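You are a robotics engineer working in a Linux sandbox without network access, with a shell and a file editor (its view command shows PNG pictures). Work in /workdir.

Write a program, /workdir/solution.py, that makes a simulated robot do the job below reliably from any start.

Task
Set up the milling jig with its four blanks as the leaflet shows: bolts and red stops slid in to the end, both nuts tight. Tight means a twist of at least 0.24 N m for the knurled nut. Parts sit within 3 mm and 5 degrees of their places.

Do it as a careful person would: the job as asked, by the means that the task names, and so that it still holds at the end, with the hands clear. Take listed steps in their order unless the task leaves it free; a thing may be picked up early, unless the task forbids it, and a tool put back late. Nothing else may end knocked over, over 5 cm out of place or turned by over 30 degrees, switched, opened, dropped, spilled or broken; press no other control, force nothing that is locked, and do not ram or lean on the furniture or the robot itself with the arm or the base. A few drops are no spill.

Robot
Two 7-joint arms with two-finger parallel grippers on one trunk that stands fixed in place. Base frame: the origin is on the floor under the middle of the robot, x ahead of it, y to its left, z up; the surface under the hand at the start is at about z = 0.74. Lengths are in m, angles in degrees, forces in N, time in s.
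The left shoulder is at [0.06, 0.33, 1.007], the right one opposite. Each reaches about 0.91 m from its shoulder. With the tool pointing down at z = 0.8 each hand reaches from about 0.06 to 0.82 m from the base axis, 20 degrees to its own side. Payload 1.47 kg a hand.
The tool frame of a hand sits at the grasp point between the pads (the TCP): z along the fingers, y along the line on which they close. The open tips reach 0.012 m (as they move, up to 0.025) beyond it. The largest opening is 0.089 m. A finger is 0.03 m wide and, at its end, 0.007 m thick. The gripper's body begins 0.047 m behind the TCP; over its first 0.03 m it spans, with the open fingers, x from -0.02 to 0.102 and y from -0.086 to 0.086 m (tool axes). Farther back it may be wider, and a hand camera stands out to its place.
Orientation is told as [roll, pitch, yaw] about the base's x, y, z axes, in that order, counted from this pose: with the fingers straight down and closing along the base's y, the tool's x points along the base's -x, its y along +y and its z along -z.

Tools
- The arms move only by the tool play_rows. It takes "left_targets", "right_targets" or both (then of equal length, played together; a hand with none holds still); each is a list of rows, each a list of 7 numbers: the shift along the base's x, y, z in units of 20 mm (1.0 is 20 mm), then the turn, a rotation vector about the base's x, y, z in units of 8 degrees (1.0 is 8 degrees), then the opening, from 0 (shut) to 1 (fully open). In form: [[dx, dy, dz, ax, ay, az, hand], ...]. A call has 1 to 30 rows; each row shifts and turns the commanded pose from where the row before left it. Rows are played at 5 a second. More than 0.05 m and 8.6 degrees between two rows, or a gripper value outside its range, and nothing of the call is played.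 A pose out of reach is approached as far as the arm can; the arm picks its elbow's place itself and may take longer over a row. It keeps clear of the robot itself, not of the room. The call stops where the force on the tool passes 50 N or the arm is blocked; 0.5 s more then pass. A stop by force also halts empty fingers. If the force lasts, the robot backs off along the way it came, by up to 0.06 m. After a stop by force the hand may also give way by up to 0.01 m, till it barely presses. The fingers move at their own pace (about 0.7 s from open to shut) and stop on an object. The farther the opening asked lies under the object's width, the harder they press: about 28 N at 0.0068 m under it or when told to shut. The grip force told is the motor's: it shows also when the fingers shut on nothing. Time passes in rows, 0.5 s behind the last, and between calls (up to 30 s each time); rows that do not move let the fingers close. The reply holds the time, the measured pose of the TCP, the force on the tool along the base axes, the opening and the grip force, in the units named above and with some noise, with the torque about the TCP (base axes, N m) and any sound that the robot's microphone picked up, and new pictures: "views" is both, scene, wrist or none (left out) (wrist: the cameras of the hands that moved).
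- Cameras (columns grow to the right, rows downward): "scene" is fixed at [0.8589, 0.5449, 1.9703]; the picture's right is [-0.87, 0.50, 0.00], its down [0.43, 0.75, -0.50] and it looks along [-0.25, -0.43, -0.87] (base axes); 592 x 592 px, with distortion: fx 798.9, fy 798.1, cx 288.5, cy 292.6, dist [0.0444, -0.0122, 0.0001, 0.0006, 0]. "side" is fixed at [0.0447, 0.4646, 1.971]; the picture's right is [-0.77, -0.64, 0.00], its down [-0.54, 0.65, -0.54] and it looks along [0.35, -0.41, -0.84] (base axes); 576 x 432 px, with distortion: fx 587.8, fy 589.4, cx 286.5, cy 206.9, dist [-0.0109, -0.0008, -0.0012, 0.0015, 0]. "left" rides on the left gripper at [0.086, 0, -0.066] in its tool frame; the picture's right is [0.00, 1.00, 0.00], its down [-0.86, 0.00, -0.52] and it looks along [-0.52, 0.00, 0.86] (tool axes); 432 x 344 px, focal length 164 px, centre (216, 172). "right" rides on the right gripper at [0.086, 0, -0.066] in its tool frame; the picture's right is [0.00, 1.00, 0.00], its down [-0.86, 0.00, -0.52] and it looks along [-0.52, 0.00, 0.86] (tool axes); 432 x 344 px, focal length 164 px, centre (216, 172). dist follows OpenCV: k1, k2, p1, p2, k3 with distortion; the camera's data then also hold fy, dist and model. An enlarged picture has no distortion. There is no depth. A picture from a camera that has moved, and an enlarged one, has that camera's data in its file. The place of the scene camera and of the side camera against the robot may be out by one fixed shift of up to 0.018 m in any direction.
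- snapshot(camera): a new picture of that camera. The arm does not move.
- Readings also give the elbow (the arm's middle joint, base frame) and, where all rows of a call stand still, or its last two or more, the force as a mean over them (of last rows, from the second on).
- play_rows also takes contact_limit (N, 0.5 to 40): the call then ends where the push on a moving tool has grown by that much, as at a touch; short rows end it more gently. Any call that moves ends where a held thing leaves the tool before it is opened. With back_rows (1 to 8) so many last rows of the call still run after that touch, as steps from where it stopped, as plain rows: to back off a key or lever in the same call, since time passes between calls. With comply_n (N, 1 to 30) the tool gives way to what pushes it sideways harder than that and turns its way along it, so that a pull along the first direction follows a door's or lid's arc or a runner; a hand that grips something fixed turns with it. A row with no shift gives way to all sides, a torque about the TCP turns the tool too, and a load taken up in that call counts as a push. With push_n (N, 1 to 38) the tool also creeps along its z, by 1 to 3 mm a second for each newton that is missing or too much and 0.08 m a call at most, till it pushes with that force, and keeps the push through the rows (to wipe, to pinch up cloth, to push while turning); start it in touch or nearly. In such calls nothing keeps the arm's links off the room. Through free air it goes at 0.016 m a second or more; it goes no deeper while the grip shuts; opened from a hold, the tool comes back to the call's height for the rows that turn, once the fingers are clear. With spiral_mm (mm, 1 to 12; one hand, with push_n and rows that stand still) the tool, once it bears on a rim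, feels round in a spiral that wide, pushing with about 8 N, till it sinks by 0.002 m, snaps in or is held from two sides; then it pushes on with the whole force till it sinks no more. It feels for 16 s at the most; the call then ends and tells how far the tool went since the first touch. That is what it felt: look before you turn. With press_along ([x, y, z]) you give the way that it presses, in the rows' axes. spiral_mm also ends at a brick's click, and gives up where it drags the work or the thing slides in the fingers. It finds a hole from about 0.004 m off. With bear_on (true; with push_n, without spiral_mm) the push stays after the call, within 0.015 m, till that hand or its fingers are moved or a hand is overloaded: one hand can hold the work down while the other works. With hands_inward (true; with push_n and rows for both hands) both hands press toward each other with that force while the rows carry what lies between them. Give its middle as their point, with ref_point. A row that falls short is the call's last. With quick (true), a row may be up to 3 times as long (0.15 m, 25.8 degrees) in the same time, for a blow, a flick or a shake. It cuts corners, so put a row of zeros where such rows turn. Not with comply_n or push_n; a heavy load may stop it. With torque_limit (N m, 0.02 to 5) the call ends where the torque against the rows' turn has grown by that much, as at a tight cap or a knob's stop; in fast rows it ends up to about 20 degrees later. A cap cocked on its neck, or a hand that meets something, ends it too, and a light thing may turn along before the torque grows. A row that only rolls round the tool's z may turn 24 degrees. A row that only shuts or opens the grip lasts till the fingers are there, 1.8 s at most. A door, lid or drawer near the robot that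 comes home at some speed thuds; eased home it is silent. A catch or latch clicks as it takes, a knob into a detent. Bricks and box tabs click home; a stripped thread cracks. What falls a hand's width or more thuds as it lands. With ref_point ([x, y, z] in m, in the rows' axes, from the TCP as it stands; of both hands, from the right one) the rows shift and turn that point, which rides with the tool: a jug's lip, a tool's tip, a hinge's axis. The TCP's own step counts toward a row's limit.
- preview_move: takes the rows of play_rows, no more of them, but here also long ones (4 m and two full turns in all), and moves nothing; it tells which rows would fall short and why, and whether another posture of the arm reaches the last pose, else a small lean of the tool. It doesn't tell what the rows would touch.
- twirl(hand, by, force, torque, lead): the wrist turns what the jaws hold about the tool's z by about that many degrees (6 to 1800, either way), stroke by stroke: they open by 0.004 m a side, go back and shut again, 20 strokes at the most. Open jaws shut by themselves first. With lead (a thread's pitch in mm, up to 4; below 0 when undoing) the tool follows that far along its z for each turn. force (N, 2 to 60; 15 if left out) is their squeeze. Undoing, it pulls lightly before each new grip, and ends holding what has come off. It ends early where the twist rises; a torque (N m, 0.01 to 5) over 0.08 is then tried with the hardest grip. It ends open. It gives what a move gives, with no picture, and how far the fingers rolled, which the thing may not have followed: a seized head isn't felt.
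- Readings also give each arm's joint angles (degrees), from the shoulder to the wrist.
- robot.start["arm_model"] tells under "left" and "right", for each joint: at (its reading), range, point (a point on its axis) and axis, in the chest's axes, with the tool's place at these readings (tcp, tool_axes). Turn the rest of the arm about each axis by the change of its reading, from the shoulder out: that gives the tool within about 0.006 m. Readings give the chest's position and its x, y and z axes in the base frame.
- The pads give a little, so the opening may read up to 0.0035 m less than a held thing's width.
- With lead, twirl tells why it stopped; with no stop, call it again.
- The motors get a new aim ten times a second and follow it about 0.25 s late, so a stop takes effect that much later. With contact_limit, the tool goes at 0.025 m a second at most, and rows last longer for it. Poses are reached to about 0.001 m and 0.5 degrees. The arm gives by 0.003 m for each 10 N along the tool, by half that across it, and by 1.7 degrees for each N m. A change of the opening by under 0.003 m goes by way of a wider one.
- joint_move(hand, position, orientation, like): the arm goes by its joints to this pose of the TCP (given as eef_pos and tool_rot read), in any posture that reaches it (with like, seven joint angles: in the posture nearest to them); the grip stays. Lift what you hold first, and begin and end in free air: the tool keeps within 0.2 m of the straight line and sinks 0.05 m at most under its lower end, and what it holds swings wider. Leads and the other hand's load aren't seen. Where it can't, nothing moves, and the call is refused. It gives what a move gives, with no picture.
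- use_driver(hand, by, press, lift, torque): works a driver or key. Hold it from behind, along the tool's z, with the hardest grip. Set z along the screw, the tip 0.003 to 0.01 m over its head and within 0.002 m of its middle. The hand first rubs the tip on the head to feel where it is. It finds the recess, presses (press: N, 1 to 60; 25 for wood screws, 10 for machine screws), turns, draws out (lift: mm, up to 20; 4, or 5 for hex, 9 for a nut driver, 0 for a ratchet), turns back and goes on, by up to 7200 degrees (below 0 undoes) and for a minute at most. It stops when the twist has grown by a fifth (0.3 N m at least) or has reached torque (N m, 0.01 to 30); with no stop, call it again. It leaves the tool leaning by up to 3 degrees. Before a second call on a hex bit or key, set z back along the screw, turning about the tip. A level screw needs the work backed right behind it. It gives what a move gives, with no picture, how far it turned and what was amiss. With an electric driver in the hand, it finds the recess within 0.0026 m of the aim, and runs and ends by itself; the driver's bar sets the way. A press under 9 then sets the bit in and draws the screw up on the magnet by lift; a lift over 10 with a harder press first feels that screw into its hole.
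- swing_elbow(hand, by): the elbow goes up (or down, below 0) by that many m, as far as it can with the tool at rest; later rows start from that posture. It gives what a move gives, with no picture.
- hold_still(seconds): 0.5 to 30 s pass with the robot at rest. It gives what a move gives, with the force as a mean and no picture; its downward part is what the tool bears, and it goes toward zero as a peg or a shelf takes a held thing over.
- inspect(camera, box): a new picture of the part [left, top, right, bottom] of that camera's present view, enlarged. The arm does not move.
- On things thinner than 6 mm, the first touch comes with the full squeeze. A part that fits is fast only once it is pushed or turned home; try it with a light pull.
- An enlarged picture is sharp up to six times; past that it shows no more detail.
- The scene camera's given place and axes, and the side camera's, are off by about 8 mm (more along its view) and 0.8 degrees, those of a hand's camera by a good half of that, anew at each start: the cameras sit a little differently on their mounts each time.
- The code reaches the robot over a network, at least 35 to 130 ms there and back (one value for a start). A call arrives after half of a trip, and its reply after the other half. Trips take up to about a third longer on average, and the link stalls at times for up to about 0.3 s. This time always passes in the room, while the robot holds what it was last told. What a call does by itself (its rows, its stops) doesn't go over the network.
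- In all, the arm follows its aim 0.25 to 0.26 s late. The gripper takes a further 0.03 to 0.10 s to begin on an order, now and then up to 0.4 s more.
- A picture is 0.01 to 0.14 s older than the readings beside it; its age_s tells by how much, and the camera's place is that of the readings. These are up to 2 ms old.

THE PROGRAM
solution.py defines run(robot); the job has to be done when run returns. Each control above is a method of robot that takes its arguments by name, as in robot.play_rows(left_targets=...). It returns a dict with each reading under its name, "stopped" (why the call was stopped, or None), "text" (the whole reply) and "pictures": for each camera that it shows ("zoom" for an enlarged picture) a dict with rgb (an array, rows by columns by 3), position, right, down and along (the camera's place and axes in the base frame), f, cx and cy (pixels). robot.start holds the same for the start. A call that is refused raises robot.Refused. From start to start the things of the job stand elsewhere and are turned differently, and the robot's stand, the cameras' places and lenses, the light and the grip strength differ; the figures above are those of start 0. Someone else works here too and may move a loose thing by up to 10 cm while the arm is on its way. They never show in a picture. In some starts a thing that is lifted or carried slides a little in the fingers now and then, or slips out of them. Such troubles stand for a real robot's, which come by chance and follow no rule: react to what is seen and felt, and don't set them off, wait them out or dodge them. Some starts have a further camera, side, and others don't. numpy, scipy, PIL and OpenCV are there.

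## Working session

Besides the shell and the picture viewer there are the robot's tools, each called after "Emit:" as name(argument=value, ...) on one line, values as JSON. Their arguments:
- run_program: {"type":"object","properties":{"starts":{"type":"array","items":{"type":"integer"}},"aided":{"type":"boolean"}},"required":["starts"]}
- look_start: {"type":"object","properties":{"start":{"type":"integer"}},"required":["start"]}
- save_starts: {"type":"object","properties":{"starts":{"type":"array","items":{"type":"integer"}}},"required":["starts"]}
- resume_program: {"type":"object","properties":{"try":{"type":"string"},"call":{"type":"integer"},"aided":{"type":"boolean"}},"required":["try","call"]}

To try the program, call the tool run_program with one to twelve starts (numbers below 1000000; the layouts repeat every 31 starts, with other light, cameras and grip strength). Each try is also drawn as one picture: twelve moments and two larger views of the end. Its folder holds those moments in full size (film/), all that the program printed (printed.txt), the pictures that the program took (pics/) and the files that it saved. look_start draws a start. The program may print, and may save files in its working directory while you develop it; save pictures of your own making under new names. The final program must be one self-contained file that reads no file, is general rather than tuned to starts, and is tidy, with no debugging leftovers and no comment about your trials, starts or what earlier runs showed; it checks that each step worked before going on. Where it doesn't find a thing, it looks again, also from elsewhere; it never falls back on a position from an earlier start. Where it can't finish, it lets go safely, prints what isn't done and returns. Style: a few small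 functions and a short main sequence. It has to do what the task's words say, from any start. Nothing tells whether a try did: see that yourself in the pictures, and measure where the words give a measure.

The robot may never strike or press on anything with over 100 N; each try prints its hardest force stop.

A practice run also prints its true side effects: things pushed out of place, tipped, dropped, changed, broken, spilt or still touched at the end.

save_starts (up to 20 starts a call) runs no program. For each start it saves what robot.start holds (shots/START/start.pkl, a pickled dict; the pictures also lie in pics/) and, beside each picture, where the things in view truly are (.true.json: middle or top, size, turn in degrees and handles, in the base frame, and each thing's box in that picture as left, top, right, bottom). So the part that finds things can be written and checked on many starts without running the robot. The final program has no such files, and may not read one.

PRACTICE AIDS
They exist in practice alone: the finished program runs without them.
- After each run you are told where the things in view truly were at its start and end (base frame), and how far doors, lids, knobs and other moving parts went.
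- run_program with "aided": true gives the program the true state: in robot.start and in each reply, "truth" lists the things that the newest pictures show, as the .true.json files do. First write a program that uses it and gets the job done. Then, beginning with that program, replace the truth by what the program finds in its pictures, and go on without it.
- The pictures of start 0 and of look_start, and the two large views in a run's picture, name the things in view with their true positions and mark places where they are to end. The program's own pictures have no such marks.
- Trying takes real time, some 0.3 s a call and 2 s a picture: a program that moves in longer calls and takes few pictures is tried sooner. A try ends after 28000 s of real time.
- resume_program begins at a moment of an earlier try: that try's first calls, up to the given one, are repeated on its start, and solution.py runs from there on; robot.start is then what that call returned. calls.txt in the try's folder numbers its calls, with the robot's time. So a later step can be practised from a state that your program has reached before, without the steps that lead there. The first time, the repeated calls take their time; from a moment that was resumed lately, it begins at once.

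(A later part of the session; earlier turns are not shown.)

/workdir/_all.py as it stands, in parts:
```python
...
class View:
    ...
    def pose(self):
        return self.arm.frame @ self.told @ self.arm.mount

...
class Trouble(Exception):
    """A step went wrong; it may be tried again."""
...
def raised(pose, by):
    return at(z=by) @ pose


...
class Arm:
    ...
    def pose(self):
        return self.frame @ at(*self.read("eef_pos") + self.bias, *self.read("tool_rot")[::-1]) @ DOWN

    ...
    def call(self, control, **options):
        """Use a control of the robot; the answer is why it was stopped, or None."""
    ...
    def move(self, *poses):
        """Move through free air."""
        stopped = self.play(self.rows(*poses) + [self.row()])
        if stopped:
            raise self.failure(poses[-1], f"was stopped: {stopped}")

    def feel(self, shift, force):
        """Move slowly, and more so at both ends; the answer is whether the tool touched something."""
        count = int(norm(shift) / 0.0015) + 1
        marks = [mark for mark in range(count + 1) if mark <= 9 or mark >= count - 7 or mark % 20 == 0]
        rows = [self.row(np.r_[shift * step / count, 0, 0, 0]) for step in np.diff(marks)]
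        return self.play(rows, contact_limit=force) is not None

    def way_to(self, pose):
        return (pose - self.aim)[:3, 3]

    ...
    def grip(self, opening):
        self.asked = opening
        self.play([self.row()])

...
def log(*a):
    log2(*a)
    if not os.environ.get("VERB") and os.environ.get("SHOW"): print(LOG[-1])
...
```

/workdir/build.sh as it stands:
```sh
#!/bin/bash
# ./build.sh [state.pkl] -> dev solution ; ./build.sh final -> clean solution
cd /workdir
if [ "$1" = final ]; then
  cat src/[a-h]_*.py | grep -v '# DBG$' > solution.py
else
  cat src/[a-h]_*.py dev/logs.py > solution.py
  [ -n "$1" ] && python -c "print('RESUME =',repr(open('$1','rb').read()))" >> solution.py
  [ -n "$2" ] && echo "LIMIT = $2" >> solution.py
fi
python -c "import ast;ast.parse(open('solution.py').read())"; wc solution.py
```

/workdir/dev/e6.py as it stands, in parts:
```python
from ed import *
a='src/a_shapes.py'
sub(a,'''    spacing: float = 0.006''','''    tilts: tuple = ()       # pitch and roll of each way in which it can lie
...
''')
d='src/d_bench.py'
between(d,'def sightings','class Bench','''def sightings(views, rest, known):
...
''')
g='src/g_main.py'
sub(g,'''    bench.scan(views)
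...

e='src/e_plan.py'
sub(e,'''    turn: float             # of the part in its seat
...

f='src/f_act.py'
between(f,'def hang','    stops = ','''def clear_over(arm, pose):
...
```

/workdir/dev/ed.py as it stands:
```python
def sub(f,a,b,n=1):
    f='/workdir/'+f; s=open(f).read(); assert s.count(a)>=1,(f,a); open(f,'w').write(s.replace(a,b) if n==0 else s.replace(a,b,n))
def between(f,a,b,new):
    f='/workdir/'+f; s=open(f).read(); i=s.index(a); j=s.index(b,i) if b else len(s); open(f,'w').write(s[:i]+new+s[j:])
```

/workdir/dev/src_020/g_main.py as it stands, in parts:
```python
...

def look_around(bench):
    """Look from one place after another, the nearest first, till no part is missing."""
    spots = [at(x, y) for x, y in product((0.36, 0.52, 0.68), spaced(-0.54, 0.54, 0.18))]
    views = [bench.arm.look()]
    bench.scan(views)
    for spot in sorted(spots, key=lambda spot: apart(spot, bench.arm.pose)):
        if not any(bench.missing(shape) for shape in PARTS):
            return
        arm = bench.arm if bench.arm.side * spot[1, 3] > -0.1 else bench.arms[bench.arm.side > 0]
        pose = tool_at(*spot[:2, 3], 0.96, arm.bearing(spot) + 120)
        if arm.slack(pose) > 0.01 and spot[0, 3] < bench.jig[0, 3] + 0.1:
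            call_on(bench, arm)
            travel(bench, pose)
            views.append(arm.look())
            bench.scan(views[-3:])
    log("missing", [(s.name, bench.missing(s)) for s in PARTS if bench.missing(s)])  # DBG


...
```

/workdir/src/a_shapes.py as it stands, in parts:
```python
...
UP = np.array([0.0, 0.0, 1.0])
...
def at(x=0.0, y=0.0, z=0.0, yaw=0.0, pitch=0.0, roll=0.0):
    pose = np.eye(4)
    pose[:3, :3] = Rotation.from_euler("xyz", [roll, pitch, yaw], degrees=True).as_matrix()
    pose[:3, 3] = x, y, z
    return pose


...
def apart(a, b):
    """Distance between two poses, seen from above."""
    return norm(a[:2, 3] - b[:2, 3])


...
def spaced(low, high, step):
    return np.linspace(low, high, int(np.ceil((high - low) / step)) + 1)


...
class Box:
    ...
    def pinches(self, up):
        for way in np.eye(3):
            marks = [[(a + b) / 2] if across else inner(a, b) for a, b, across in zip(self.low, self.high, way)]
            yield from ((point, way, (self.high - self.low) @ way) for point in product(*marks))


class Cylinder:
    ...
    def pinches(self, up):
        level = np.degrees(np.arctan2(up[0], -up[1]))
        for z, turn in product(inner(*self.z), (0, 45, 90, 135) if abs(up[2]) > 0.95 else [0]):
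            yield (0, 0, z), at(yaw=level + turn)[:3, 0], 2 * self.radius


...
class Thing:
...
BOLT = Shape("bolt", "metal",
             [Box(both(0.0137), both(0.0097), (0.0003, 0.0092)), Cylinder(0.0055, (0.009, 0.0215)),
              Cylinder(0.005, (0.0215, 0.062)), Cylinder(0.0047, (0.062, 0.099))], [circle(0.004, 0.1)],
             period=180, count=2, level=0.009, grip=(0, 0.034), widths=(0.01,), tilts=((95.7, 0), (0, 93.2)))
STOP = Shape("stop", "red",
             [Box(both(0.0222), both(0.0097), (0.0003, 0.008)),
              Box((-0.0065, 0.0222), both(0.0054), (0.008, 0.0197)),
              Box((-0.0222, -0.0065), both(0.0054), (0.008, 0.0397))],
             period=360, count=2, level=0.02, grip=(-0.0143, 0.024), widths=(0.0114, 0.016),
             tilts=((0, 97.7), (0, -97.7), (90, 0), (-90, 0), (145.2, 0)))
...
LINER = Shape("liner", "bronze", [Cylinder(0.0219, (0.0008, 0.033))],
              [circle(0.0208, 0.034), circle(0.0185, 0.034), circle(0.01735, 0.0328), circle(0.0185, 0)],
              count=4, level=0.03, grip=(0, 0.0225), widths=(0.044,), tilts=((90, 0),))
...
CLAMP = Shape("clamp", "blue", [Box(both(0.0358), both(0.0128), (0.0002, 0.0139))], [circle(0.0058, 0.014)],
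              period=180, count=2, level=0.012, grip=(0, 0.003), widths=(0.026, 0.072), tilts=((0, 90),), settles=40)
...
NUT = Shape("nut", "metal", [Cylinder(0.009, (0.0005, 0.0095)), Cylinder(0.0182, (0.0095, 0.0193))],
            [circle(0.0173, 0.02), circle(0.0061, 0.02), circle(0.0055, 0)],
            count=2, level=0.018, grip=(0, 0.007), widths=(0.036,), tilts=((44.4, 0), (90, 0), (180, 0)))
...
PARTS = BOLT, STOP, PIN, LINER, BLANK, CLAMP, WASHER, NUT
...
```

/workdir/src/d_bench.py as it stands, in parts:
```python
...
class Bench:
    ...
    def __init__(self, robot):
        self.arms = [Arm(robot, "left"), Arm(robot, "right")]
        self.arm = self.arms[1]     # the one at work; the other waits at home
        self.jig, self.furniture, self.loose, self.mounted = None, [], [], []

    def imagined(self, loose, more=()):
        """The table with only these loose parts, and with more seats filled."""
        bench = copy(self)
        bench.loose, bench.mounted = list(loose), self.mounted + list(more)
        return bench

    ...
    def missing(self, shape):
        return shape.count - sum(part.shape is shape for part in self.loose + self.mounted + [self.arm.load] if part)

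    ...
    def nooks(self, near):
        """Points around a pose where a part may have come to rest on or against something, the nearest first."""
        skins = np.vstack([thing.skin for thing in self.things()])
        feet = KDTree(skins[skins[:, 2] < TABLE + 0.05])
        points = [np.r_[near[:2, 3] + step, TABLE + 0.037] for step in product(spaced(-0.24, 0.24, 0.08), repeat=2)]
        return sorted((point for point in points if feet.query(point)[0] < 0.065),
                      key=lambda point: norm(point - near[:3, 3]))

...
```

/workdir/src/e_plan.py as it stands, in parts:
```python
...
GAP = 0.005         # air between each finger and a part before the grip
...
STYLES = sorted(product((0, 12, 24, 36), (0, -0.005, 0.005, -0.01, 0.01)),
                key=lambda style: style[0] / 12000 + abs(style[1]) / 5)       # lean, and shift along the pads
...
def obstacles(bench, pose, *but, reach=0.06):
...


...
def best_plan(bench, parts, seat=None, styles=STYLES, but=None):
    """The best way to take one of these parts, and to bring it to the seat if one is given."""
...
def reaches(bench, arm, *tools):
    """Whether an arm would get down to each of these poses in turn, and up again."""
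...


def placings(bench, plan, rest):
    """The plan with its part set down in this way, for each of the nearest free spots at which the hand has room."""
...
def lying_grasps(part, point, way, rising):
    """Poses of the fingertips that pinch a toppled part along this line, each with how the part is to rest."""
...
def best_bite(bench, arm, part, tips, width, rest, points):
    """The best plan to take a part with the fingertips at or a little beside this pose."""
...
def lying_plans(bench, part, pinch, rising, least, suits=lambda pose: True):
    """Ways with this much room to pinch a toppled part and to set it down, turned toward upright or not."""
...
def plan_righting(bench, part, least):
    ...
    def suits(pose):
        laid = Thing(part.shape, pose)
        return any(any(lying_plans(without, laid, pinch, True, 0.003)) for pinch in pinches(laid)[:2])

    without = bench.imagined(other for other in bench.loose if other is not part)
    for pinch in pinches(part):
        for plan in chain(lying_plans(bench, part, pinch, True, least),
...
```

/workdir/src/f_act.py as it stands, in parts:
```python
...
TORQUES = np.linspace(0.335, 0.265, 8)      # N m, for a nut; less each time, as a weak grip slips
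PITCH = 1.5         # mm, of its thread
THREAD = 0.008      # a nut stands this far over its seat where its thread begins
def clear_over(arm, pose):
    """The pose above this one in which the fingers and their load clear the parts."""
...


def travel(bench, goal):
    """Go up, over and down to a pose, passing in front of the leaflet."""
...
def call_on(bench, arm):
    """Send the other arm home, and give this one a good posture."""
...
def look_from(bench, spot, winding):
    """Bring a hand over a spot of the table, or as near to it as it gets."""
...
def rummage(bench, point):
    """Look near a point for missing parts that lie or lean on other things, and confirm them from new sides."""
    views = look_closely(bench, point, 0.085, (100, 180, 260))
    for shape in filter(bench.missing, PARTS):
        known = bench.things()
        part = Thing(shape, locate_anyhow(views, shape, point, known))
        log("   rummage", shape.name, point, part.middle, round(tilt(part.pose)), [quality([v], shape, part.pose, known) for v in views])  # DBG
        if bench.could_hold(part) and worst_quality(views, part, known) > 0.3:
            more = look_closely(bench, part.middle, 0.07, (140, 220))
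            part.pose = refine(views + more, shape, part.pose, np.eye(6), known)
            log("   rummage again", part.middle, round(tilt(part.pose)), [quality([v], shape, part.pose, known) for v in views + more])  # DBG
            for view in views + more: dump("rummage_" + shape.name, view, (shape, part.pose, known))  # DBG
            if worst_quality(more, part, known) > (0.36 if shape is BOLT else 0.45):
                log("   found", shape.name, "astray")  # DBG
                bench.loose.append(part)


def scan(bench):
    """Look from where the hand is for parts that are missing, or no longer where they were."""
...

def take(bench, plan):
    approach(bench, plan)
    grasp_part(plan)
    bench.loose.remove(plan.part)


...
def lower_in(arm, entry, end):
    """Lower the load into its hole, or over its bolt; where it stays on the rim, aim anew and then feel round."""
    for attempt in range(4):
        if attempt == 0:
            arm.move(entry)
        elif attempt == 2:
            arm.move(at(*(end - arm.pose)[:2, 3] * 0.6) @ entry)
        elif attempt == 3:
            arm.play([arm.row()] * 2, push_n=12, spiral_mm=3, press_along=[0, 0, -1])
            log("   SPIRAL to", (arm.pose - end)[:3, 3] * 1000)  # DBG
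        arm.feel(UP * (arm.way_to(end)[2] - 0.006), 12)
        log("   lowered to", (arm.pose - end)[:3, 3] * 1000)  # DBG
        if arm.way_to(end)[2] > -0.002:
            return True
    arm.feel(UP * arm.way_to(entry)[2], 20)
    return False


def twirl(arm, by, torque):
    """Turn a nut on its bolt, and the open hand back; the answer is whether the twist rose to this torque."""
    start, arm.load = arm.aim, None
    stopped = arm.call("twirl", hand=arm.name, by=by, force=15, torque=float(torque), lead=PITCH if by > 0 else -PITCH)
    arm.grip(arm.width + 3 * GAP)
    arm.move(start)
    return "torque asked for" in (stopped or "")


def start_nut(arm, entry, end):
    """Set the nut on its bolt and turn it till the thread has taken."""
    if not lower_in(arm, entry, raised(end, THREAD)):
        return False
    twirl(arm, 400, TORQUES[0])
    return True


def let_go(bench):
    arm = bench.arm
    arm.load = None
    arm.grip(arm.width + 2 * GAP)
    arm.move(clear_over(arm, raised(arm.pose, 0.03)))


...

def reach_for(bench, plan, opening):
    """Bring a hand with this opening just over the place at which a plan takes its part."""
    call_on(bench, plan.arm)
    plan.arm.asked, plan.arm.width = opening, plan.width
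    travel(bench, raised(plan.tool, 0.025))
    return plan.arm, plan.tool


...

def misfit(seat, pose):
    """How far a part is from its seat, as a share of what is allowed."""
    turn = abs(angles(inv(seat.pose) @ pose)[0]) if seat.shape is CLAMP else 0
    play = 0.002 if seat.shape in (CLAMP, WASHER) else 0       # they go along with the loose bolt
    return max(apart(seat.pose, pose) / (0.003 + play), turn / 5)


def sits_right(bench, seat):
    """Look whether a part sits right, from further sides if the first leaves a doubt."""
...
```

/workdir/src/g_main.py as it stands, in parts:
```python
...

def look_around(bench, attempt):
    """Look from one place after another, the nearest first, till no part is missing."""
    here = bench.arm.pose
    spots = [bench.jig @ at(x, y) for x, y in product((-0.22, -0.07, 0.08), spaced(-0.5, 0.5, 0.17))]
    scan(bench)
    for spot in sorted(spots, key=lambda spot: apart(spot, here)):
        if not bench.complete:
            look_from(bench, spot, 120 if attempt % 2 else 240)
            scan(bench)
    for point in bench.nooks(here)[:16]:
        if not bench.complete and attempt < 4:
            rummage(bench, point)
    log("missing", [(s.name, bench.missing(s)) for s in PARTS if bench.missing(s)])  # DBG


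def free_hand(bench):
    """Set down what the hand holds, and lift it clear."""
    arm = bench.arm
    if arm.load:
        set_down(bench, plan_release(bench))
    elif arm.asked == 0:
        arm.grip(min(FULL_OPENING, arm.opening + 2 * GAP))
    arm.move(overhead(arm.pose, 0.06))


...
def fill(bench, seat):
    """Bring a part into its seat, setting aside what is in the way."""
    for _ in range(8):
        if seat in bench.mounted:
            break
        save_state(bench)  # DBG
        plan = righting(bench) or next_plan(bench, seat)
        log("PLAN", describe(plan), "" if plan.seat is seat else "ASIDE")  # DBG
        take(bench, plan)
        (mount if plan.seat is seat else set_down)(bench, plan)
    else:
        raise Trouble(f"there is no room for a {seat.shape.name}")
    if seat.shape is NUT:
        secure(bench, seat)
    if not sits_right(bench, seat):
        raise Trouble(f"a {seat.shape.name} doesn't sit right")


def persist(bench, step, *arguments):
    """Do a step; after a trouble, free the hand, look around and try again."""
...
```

```bash
cd /workdir && cp -r src dev/src_027 && cd dev && python - <<'E'
from ed import *
sub('src/a_shapes.py','yield (0, 0, z), at(yaw=level + turn)[:3, 0], 2 * self.radius','yield (0, 0, z + 0.0015 * up[2]), at(yaw=level + turn)[:3, 0], 2 * self.radius')
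sub('src/e_plan.py','''        return any(any(lying_plans(without, laid, pinch, True, 0.003)) for pinch in pinches(laid)[:2])

    without = bench.imagined(other for other in bench.loose if other is not part)
''','''        return next(patience, 0) and any(any(lying_plans(without, laid, pinch, True, 0.003))
                                         for pinch in pinches(laid)[:2])

    without, patience = bench.imagined(other for other in bench.loose if other is not part), iter(range(100, 0, -1))
''')
sub('src/f_act.py','(0.36 if shape is BOLT else 0.45)','{BOLT: 0.36, LINER: 0.6}.get(shape, 0.45)')
sub('src/f_act.py','''        if arm.way_to(end)[2] > -0.002:
            return True
    arm.feel(UP * arm.way_to(entry)[2], 20)
''','''        if arm.way_to(end)[2] > -0.002:
            if apart(arm.pose, end) < 0.0035:
                return True
            break
    arm.feel(UP * arm.way_to(entry)[2], 20)
''')
between('src/f_act.py','def twirl(arm','def let_go','''def twirl(arm, by, torque):
    """Turn a nut on its bolt, and the open hand back; the answer is whether the twist rose to this torque."""
    start, arm.load = arm.aim, None
    stopped = arm.call("twirl", hand=arm.name, by=by, force=15, torque=float(torque), lead=PITCH if by > 0 else -PITCH)
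    if arm.opening < arm.width - 0.003:
        raise Trouble("a nut is not on its bolt")
    arm.grip(arm.width + 3 * GAP)
    arm.move(start)
    return "torque asked for" in (stopped or "")


def start_nut(arm, entry, end):
    """Set the nut on its bolt and turn it; a light pull tells whether the thread has taken."""
    nut = arm.load
    if not lower_in(arm, entry, raised(end, THREAD)):
        return False
    twirl(arm, 400, TORQUES[0])
    arm.load = nut
    arm.grip(0)
    return arm.feel(0.02 * UP, 5)


''')
between('src/f_act.py','def reach_for','def misfit','''def reach_for(bench, arm, tool, opening):
    """Bring a hand with this opening to just over a pose."""
    call_on(bench, arm)
    arm.asked = opening
    travel(bench, raised(tool, 0.025))


def stop_near(bench, seat):
    return min((other for other in bench.mounted if other.shape is STOP), key=lambda stop: apart(stop.pose, seat.pose))


def push_home(bench, stop):
    """Push a stop, and the bolt before it, to the end of their slot with the shut fingers."""
    plan, stroke = best_plan(bench, [Thing(STOP, stop.pose @ at(-0.033))], but=stop), 0.025 * stop.pose[:3, 0]
    if plan.room < 0:
        raise Trouble("no hand gets at a stop")
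    arm, start = plan.arm, at(*-stroke) @ plan.tool
    reach_for(bench, arm, start, 0)
    pushed = not arm.feel(arm.way_to(start), 3) and not arm.feel(arm.way_to(plan.tool), 8) and arm.feel(stroke, 8)
    log("   pushed", (arm.pose - plan.tool)[:3, 3] * 1000)  # DBG
    back = at(*-0.4 * stroke) @ arm.pose
    arm.move(back, clear_over(arm, back))
    if not pushed:
        raise Trouble("a stop isn't where it was put")


def turn_nut(bench, nut, by):
    """Undo a nut by so much or, from 0 up, run it down till it is tight, and try the torque once more."""
    plan, tight = best_plan(bench, [nut], styles=STYLES[:1]), 0
    arm, arm.width = plan.arm, plan.width
    reach_for(bench, arm, plan.tool, plan.width + 2 * GAP)
    arm.move(plan.tool)
    for torque in TORQUES:
        tight += twirl(arm, 120 if tight else by, torque)
        if tight == 2 or by < 0:
            return let_go(bench)
    raise Trouble("a nut doesn't get tight")


def secure(bench, nut):
    """Tighten a nut with its bolt at the end of the slot; the bolt's head turns a little and shoves the stop."""
    stop = stop_near(bench, nut)
    for attempt in range(2):
        if attempt:
            turn_nut(bench, nut, -180)
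        push_home(bench, stop)
        turn_nut(bench, nut, 1800)
        push_home(bench, stop)
        if sits_right(bench, stop):
            return
    raise Trouble("a stop doesn't stay at the end of its slot")


''')
between('src/g_main.py','def look_around','def free_hand','''def look_around(bench):
    """Look from one place after another, the nearest first, till no part is missing."""
    here = bench.arm.pose
    spots = [bench.jig @ at(x, y) for x, y in product((-0.22, -0.07, 0.08), spaced(-0.5, 0.5, 0.17))]
    scan(bench)
    for spot in sorted(spots, key=lambda spot: apart(spot, here)):
        if not bench.complete and bench.searches < 3:
            look_from(bench, spot, 240 if bench.searches % 2 else 120)
            scan(bench)
    for point in bench.nooks(here)[:12]:
        if not bench.complete and bench.searches < 2:
            rummage(bench, point)
    bench.searches = 0 if bench.complete else bench.searches + 1
    log("missing", [(s.name, bench.missing(s)) for s in PARTS if bench.missing(s)])  # DBG


''')
sub('src/g_main.py','look_around(bench, attempt)','look_around(bench)')
sub('src/g_main.py','''        take(bench, plan)
''','''        if plan.seat is seat and seat.shape is CLAMP:
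            push_home(bench, stop_near(bench, seat))
        take(bench, plan)
''')
sub('src/g_main.py','''    if not sits_right(bench, seat):
''','''    if not sits_right(bench, seat):
        if seat.shape not in (BOLT, STOP, NUT):     # it lifts off, so it is taken again like a loose part
            bench.mounted.remove(seat)
            bench.loose.append(Thing(seat.shape, seat.pose))
''')
sub('src/d_bench.py','''        self.jig, self.furniture, self.loose, self.mounted = None, [], [], []
''','''        self.jig, self.furniture, self.loose, self.mounted = None, [], [], []
        self.searches = 0           # in vain, one after the other
''')
E
(python t18.py 1 8 nut blank; python t22.py 027_start74 027_start77 027_start97) 2>&1 | cut -c1-260; rm -f log.txt
```

```text
blank 76 fail 0 / 8 0.3s 
    U(30>46 r7)  U(12>64 r7)  U(30>46 r7)  U(45>31 r7)  m(15>15 r7)U(30>46 r7)  U(30>46 r7)  U(45>31 r7)  U(12>64 r7)
blank 180 fail 0 / 8 1.0s 
    U(21>69 r7)U(45>45 r7)  U(21>69 r7)U(12>78 r7)  U(21>69 r7)U(30>60 r7)  U(21>69 r7)U(45>45 r7)  U(21>69 r5)U(45>45 r7)  U(21>69 r7)U(45>45 r7)  U(21>69 r7)U(12>78 r7)  m(0>0 r3)U(21>69 r7)U(45>45 r7)
nut 44 fail 0 / 8 0.8s 
    U(15>59 r7)  U(21>23 r7)  U(15>29 r7)  m(0>0 r6)U(15>29 r7)  U(15>59 r7)  U(12>32 r7)  U(21>23 r7)  U(21>23 r7)
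nut 90 fail 0 / 8 0.6s 
    U(21>69 r7)  U(60>30 r7)  m(0>0 r4)U(21>69 r7)  U(60>30 r7)  m(0>0 r7)U(21>69 r7)  U(21>69 r7)  U(60>30 r7)  U(60>30 r7)
nut 180 fail 2 / 8 1.8s 
    U(60>30 r7)U(60>30 r7)  m(0>0 r7)m(0>0 r7)m(0>0 r7)m(0>0 r7)m(0>0 r7)m(0>0 r7)[-0.14 -0.32]  m(0>0 r7)m(0>0 r7)m(0>0 r7)m(0>0 r7)m(0>0 r7)m(0>0 r7)[-0.2  -0.36]  U(60>30 r7)U(60>30 r7)  U(60>30 r7)U(60>30 r7)  U(60>30 r7)U(21>69 r7)  U(60>30 r7)U(60>30 r7)
027_start74 nut [-0.011 -0.208  0.01 ] tilt 180 -> ('nut    right room  6.2 from [ 0.528 -0.354] yaw  -90 lean 60 w 36 shift 8 psi 275 -> [ 0.369 -0.336] yaw  -90 psi 270', 'at', array([0.   , 0.008, 0.005]), 'tilt 90', 'lean 30') 2s
027_start74 nut [-0.17  -0.2    0.018] tilt 90 -> ('nut    right room  7.0 from [ 0.369 -0.336] yaw  -90 lean 60 w 36 shift 2 psi 277 -> [ 0.369 -0.345] yaw  -90 psi 271', 'at', array([-0.   ,  0.002,  0.01 ]), 'tilt 0', 'lean 30') 0s
027_start77 nut [-0.242 -0.19   0.01 ] tilt 180 -> ('nut    right room  7.0 from [ 0.346 -0.14 ] yaw -180 lean  0 w 36 shift 0 psi 146 -> [ 0.417 -0.109] yaw -180 psi 148', 'at', array([0.   , 0.   , 0.018]), 'tilt 180', 'lean 0') 1s
027_start77 nut [-0.171 -0.159  0.01 ] tilt 180 -> ('nut    right room  7.0 from [ 0.417 -0.109] yaw -180 lean  0 w 36 shift 0 psi 148 -> [ 0.417 -0.069] yaw -180 psi 144', 'at', array([0.   , 0.   , 0.018]), 'tilt 180', 'lean 0') 1s
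027_start77 nut [-0.171 -0.119  0.01 ] tilt 180 -> ('nut    right room  7.0 from [ 0.417 -0.069] yaw -180 lean  0 w 36 shift 0 psi 144 -> [ 0.417 -0.069] yaw -180 psi 144', 'at', array([0.   , 0.   , 0.018]), 'tilt 180', 'lean 0') 1s
027_start77 nut [-0.171 -0.119  0.01 ] tilt 180 -> ('nut    right room  7.0 from [ 0.417 -0.069] yaw -180 lean  0 w 36 shift 0 psi 144 -> [ 0.417 -0.069] yaw -180 psi 144', 'at', array([0.   , 0.   , 0.018]), 'tilt 180', 'lean 0') 1s
027_start77 nut [-0.171 -0.119  0.01 ] tilt 180 -> ('nut    right room  7.0 from [ 0.417 -0.069] yaw -180 lean  0 w 36 shift 0 psi 144 -> [ 0.417 -0.069] yaw -180 psi 144', 'at', array([0.   , 0.   , 0.018]), 'tilt 180', 'lean 0') 1s
027_start77 nut [-0.171 -0.119  0.01 ] tilt 180 -> ('nut    right room  7.0 from [ 0.417 -0.069] yaw -180 lean  0 w 36 shift 0 psi 144 -> [ 0.417 -0.069] yaw -180 psi 144', 'at', array([0.   , 0.   , 0.018]), 'tilt 180', 'lean 0') 1s
027_start77 nut [-0.171 -0.119  0.01 ] tilt 180 -> ('nut    right room  7.0 from [ 0.417 -0.069] yaw -180 lean  0 w 36 shift 0 psi 144 -> [ 0.417 -0.069] yaw -180 psi 144', 'at', array([0.   , 0.   , 0.018]), 'tilt 180', 'lean 0') 1s
027_start97 nut [-0.14  -0.087  0.01 ] tilt 180 -> ('nut    right room  7.0 from [ 0.492 -0.139] yaw -180 lean  0 w 36 shift 0 psi 156 -> [ 0.461 -0.092] yaw -180 psi 149', 'at', array([0.   , 0.   , 0.018]), 'tilt 180', 'lean 0') 1s
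027_start97 nut [-0.17  -0.039  0.01 ] tilt 180 -> ('nut    right room  7.0 from [ 0.461 -0.092] yaw -180 lean  0 w 36 shift 0 psi 149 -> [ 0.461 -0.092] yaw -180 psi 149', 'at', array([0.   , 0.   , 0.018]), 'tilt 180', 'lean 0') 1s
027_start97 nut [-0.17  -0.039  0.01 ] tilt 180 -> ('nut    right room  7.0 from [ 0.461 -0.092] yaw -180 lean  0 w 36 shift 0 psi 149 -> [ 0.461 -0.092] yaw -180 psi 149', 'at', array([0.   , 0.   , 0.018]), 'tilt 180', 'lean 0') 1s
027_start97 nut [-0.17  -0.039  0.01 ] tilt 180 -> ('nut    right room  7.0 from [ 0.461 -0.092] yaw -180 lean  0 w 36 shift 0 psi 149 -> [ 0.461 -0.092] yaw -180 psi 149', 'at', array([0.   , 0.   , 0.018]), 'tilt 180', 'lean 0') 1s
027_start97 nut [-0.17  -0.039  0.01 ] tilt 180 -> ('nut    right room  7.0 from [ 0.461 -0.092] yaw -180 lean  0 w 36 shift 0 psi 149 -> [ 0.461 -0.092] yaw -180 psi 149', 'at', array([0.   , 0.   , 0.018]), 'tilt 180', 'lean 0') 1s
027_start97 nut [-0.17  -0.039  0.01 ] tilt 180 -> ('nut    right room  7.0 from [ 0.461 -0.092] yaw -180 lean  0 w 36 shift 0 psi 149 -> [ 0.461 -0.092] yaw -180 psi 149', 'at', array([0.   , 0.   , 0.018]), 'tilt 180', 'lean 0') 1s
027_start97 nut [-0.17  -0.039  0.01 ] tilt 180 -> ('nut    right room  7.0 from [ 0.461 -0.092] yaw -180 lean  0 w 36 shift 0 psi 149 -> [ 0.461 -0.092] yaw -180 psi 149', 'at', array([0.   , 0.   , 0.018]), 'tilt 180', 'lean 0') 1s
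```

```bash
cd /workdir/dev && python - <<'E'
from ed import *
between('src/e_plan.py','def lying_plans','def plan_clearing','''def lying_plans(bench, part, pinch, rising, least, suits=None):
    """Ways with this much room to pinch a toppled part and to set it down, turned toward upright or as it suits."""
    (point, way, width), points = pinch, obstacles(bench, part.pose, part, reach=0.3)
    plans = [(best_bite(bench, arm, part, tips, width, rest, points), rest)
             for (tips, rest), arm in product(lying_grasps(part, point, way, rising), bench.arms)]
    for plan, rest in sorted(plans, key=lambda pair: -pair[0].merit)[:6]:
        if plan.room > least and reaches(bench, plan.arm, plan.tool):
            for placing in placings(bench, plan, rest):
                pose = placing.seat.pose
                if (rising or suits(pose)) and reaches(bench, plan.arm, plan.tool, pose @ plan.grasp):
                    yield placing


def plan_righting(bench, part, least):
    """A way to stand a toppled part up, or else to lay it where that can be done; None if there is none."""
    def suits(pose):
        laid = Thing(part.shape, pose)
        return next(patience, 0) and any(any(lying_plans(without, laid, pinch, True, 0.003))
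                                         for pinch in pinches(laid)[:2])

    without = bench.imagined(other for other in bench.loose if other is not part)
    lines, patience = pinches(part), iter(range(100, 0, -1))
    for first, rising in product(range(0, len(lines), 4), (True, False)):
        for pinch in lines[first:first + 4]:
            for plan in lying_plans(bench, part, pinch, rising, least, suits):
                return plan


''')
E
(python t18.py 1 10 > /tmp/t18a.txt 2>&1 &  python t22.py 027_start74 027_start77 027_start97 2>&1 | cut -c1-230; wait); cut -c1-330 /tmp/t18a.txt; rm -f log.txt
```

```text
027_start74 nut [-0.011 -0.208  0.01 ] tilt 180 -> ('nut    right room  6.2 from [ 0.528 -0.354] yaw  -90 lean 60 w 36 shift 8 psi 275 -> [ 0.369 -0.336] yaw  -90 psi 270', 'at', array([0.   , 0.008, 0.005]), 'tilt 90', 'lean 30')
027_start74 nut [-0.17  -0.2    0.018] tilt 90 -> ('nut    right room  7.0 from [ 0.369 -0.336] yaw  -90 lean 60 w 36 shift 2 psi 277 -> [ 0.369 -0.345] yaw  -90 psi 271', 'at', array([-0.   ,  0.002,  0.01 ]), 'tilt 0', 'lean 30'
027_start77 nut [-0.242 -0.19   0.01 ] tilt 180 -> ('nut    right room  7.0 from [ 0.346 -0.14 ] yaw  135 lean 60 w 36 shift 8 psi  99 -> [ 0.424 -0.116] yaw  135 psi 105', 'at', array([-0.005, -0.005,  0.005]), 'tilt 90', 'lean 3
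027_start77 nut [-0.171 -0.159  0.018] tilt 90 -> ('nut    right room  7.0 from [ 0.424 -0.116] yaw  135 lean 60 w 36 shift 2 psi 100 -> [ 0.417 -0.109] yaw  135 psi 104', 'at', array([-0.002, -0.002,  0.01 ]), 'tilt 0', 'lean 30'
027_start97 nut [-0.14  -0.087  0.01 ] tilt 180 -> ('nut    left  room  7.0 from [ 0.492 -0.139] yaw -135 lean 60 w 36 shift 8 psi 274 -> [ 0.461 -0.101] yaw   90 psi 138', 'at', array([-0.005,  0.005,  0.005]), 'tilt 90', 'lean 3
027_start97 nut [-0.17  -0.039  0.018] tilt 90 -> ('nut    right room  7.0 from [ 0.461 -0.101] yaw   90 lean 60 w 36 shift 3 psi  57 -> [ 0.461 -0.092] yaw   90 psi  60', 'at', array([-0.002,  0.002,  0.01 ]), 'tilt 0', 'lean 30'
bolt 96 fail 0 / 10 1.2s 
    m(0>0 r7)U(60>36 r7)  m(0>0 r7)U(21>75 r7)  m(0>0 r7)U(30>66 r7)  U(30>66 r7)  U(12>84 r7)  m(15>15 r7)U(30>66 r7)  U(16>15 r7)U(21>69 r7)  U(30>66 r7)  U(21>75 r7)  U(12>84 r3)
bolt 93 fail 0 / 10 0.5s 
    m(0>0 r7)U(30>63 r7)  m(0>0 r7)U(45>48 r7)  U(45>48 r7)  m(0>0 r7)U(45>48 r7)  U(60>33 r7)  U(21>72 r6)  U(12>81 r7)  U(45>48 r7)  U(30>63 r7)  U(30>63 r7)
stop 98 fail 1 / 10 1.9s 
    m(0>0 r7)U(60>38 r6)  m(0>0 r5)U(60>38 r7)  m(21>21 r3)U(60>38 r7)  m(0>0 r7)U(60>38 r7)  m(0>0 r7)U(60>38 r7)  X[ 0.13 -0.18]  m(30>30 r4)U(60>38 r7)  m(0>0 r7)U(60>38 r7)  m(0>0 r7)U(60>38 r7)  m(0>0 r5)U(60>38 r7)
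stop 98 fail 0 / 10 1.6s 
    m(0>0 r7)U(60>38 r7)  m(0>0 r7)U(60>38 r7)  U(60>38 r6)  m(15>15 r4)U(60>38 r7)  m(0>0 r7)U(60>38 r7)  m(0>0 r7)U(60>38 r7)  m(0>0 r7)U(60>38 r7)  m(15>15 r7)U(60>38 r7)  m(0>0 r7)U(60>38 r7)  m(0>0 r7)U(60>38 r7)
stop 90 fail 0 / 10 0.3s 
    U(21>69 r7)  U(45>45 r7)  U(45>45 r7)  U(12>78 r7)  U(30>60 r7)  U(45>45 r7)  U(45>45 r7)  U(12>78 r6)  U(30>60 r7)  U(21>69 r7)
stop 90 fail 0 / 10 0.6s 
    U(30>60 r7)  U(21>69 r7)  m(0>0 r5)U(30>60 r7)  U(21>69 r4)  U(12>78 r6)  U(30>60 r7)  m(0>0 r7)U(60>30 r7)  U(30>60 r7)  U(12>78 r7)  m(0>0 r4)U(12>78 r7)
stop 145 fail 0 / 10 1.1s 
    U(12>43 r7)U(30>60 r7)  U(12>43 r7)U(21>69 r7)  U(12>43 r7)U(45>45 r7)  U(21>34 r7)U(45>45 r7)  U(21>34 r7)U(45>45 r7)  U(21>34 r7)U(30>60 r7)  U(21>34 r7)U(30>60 r7)  U(21>34 r5)U(30>60 r7)  AU(0>55 r7)U(45>45 r7)  U(21>34 r7)U(45>45 r7)
pin 90 fail 1 / 10 1.2s 
    X[ 0.31 -0.27]  U(30>60 r7)  U(21>69 r7)  m(0>0 r7)U(30>60 r7)  m(30>30 r7)U(30>60 r7)  m(15>15 r7)U(30>60 r7)  m(0>0 r7)U(60>30 r7)  U(30>60 r7)  Am(0>0 r5)U(30>60 r7)  U(30>60 r7)
liner 90 fail 0 / 10 0.8s 
    U(30>60 r7)  m(0>0 r7)U(30>60 r7)  m(0>0 r7)U(30>60 r7)  m(15>15 r7)U(21>69 r7)  U(30>60 r7)  U(30>60 r7)  m(0>0 r7)U(60>30 r7)  U(21>69 r7)  m(0>0 r7)U(21>69 r5)  U(21>69 r6)
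blank 76 fail 0 / 10 0.7s 
    m(18>12 r6)U(21>69 r7)  m(30>30 r7)U(30>46 r7)  U(30>46 r7)  U(12>64 r7)  U(0>76 r7)  m(15>15 r7)U(30>46 r7)  U(30>46 r7)  U(30>46 r7)  U(45>31 r7)  m(30>30 r7)U(0>76 r7)
blank 180 fail 0 / 10 1.6s 
    U(21>69 r3)U(21>69 r7)  U(21>69 r7)U(21>69 r7)  U(21>69 r7)U(45>45 r7)  U(30>60 r3)U(45>45 r7)  U(30>60 r5)U(21>69 r7)  U(21>69 r7)U(45>45 r7)  U(21>69 r7)U(30>60 r7)  U(21>69 r7)U(45>45 r7)  U(21>69 r7)U(12>78 r7)  m(0>0 r7)U(21>69 r7)U(30>60 r7)
clamp 90 fail 0 / 10 0.3s 
    U(0>50 r7)  U(21>29 r7)  U(21>29 r7)  U(21>29 r7)  U(21>29 r7)  U(21>29 r7)  U(15>35 r7)  U(21>29 r7)  U(21>29 r7)  U(30>20 r7)
washer 90 fail 0 / 10 0.7s 
    m(0>0 r7)U(30>15 r7)  U(21>24 r7)  m(0>0 r7)U(21>24 r7)  U(30>15 r7)  U(30>15 r7)  U(15>30 r7)  U(15>60 r7)  U(15>30 r7)  U(0>45 r7)  U(30>15 r7)
nut 44 fail 2 / 10 0.8s 
    U(15>29 r7)  U(21>23 r7)  U(21>23 r7)  U(21>23 r7)  U(15>29 r7)  X[-0.12  0.01]  U(0>44 r7)  X[ 0.18 -0.3 ]  U(15>29 r7)  U(21>23 r7)
nut 90 fail 0 / 10 0.5s 
    U(60>30 r7)  U(21>69 r7)  U(21>69 r7)  m(0>0 r7)U(21>69 r7)  U(60>30 r7)  m(0>0 r7)U(60>30 r7)  m(0>0 r7)U(21>69 r7)  U(21>69 r7)  m(0>0 r7)U(60>30 r7)  U(21>69 r7)
nut 180 fail 0 / 10 1.1s 
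    U(60>30 r7)m(0>0 r7)U(21>69 r7)  U(60>30 r7)m(0>0 r7)U(21>69 r7)  U(60>30 r7)U(60>30 r7)  m(45>45 r7)U(60>30 r7)U(60>30 r7)  U(60>30 r7)U(21>69 r7)  U(60>30 r7)U(60>30 r7)  U(60>30 r7)U(21>69 r7)  U(60>30 r7)m(0>0 r7)U(21>69 r7)  U(60>30 r7)U(21>69 r7)  U(60>30 r7)U(21>69 r7)
```

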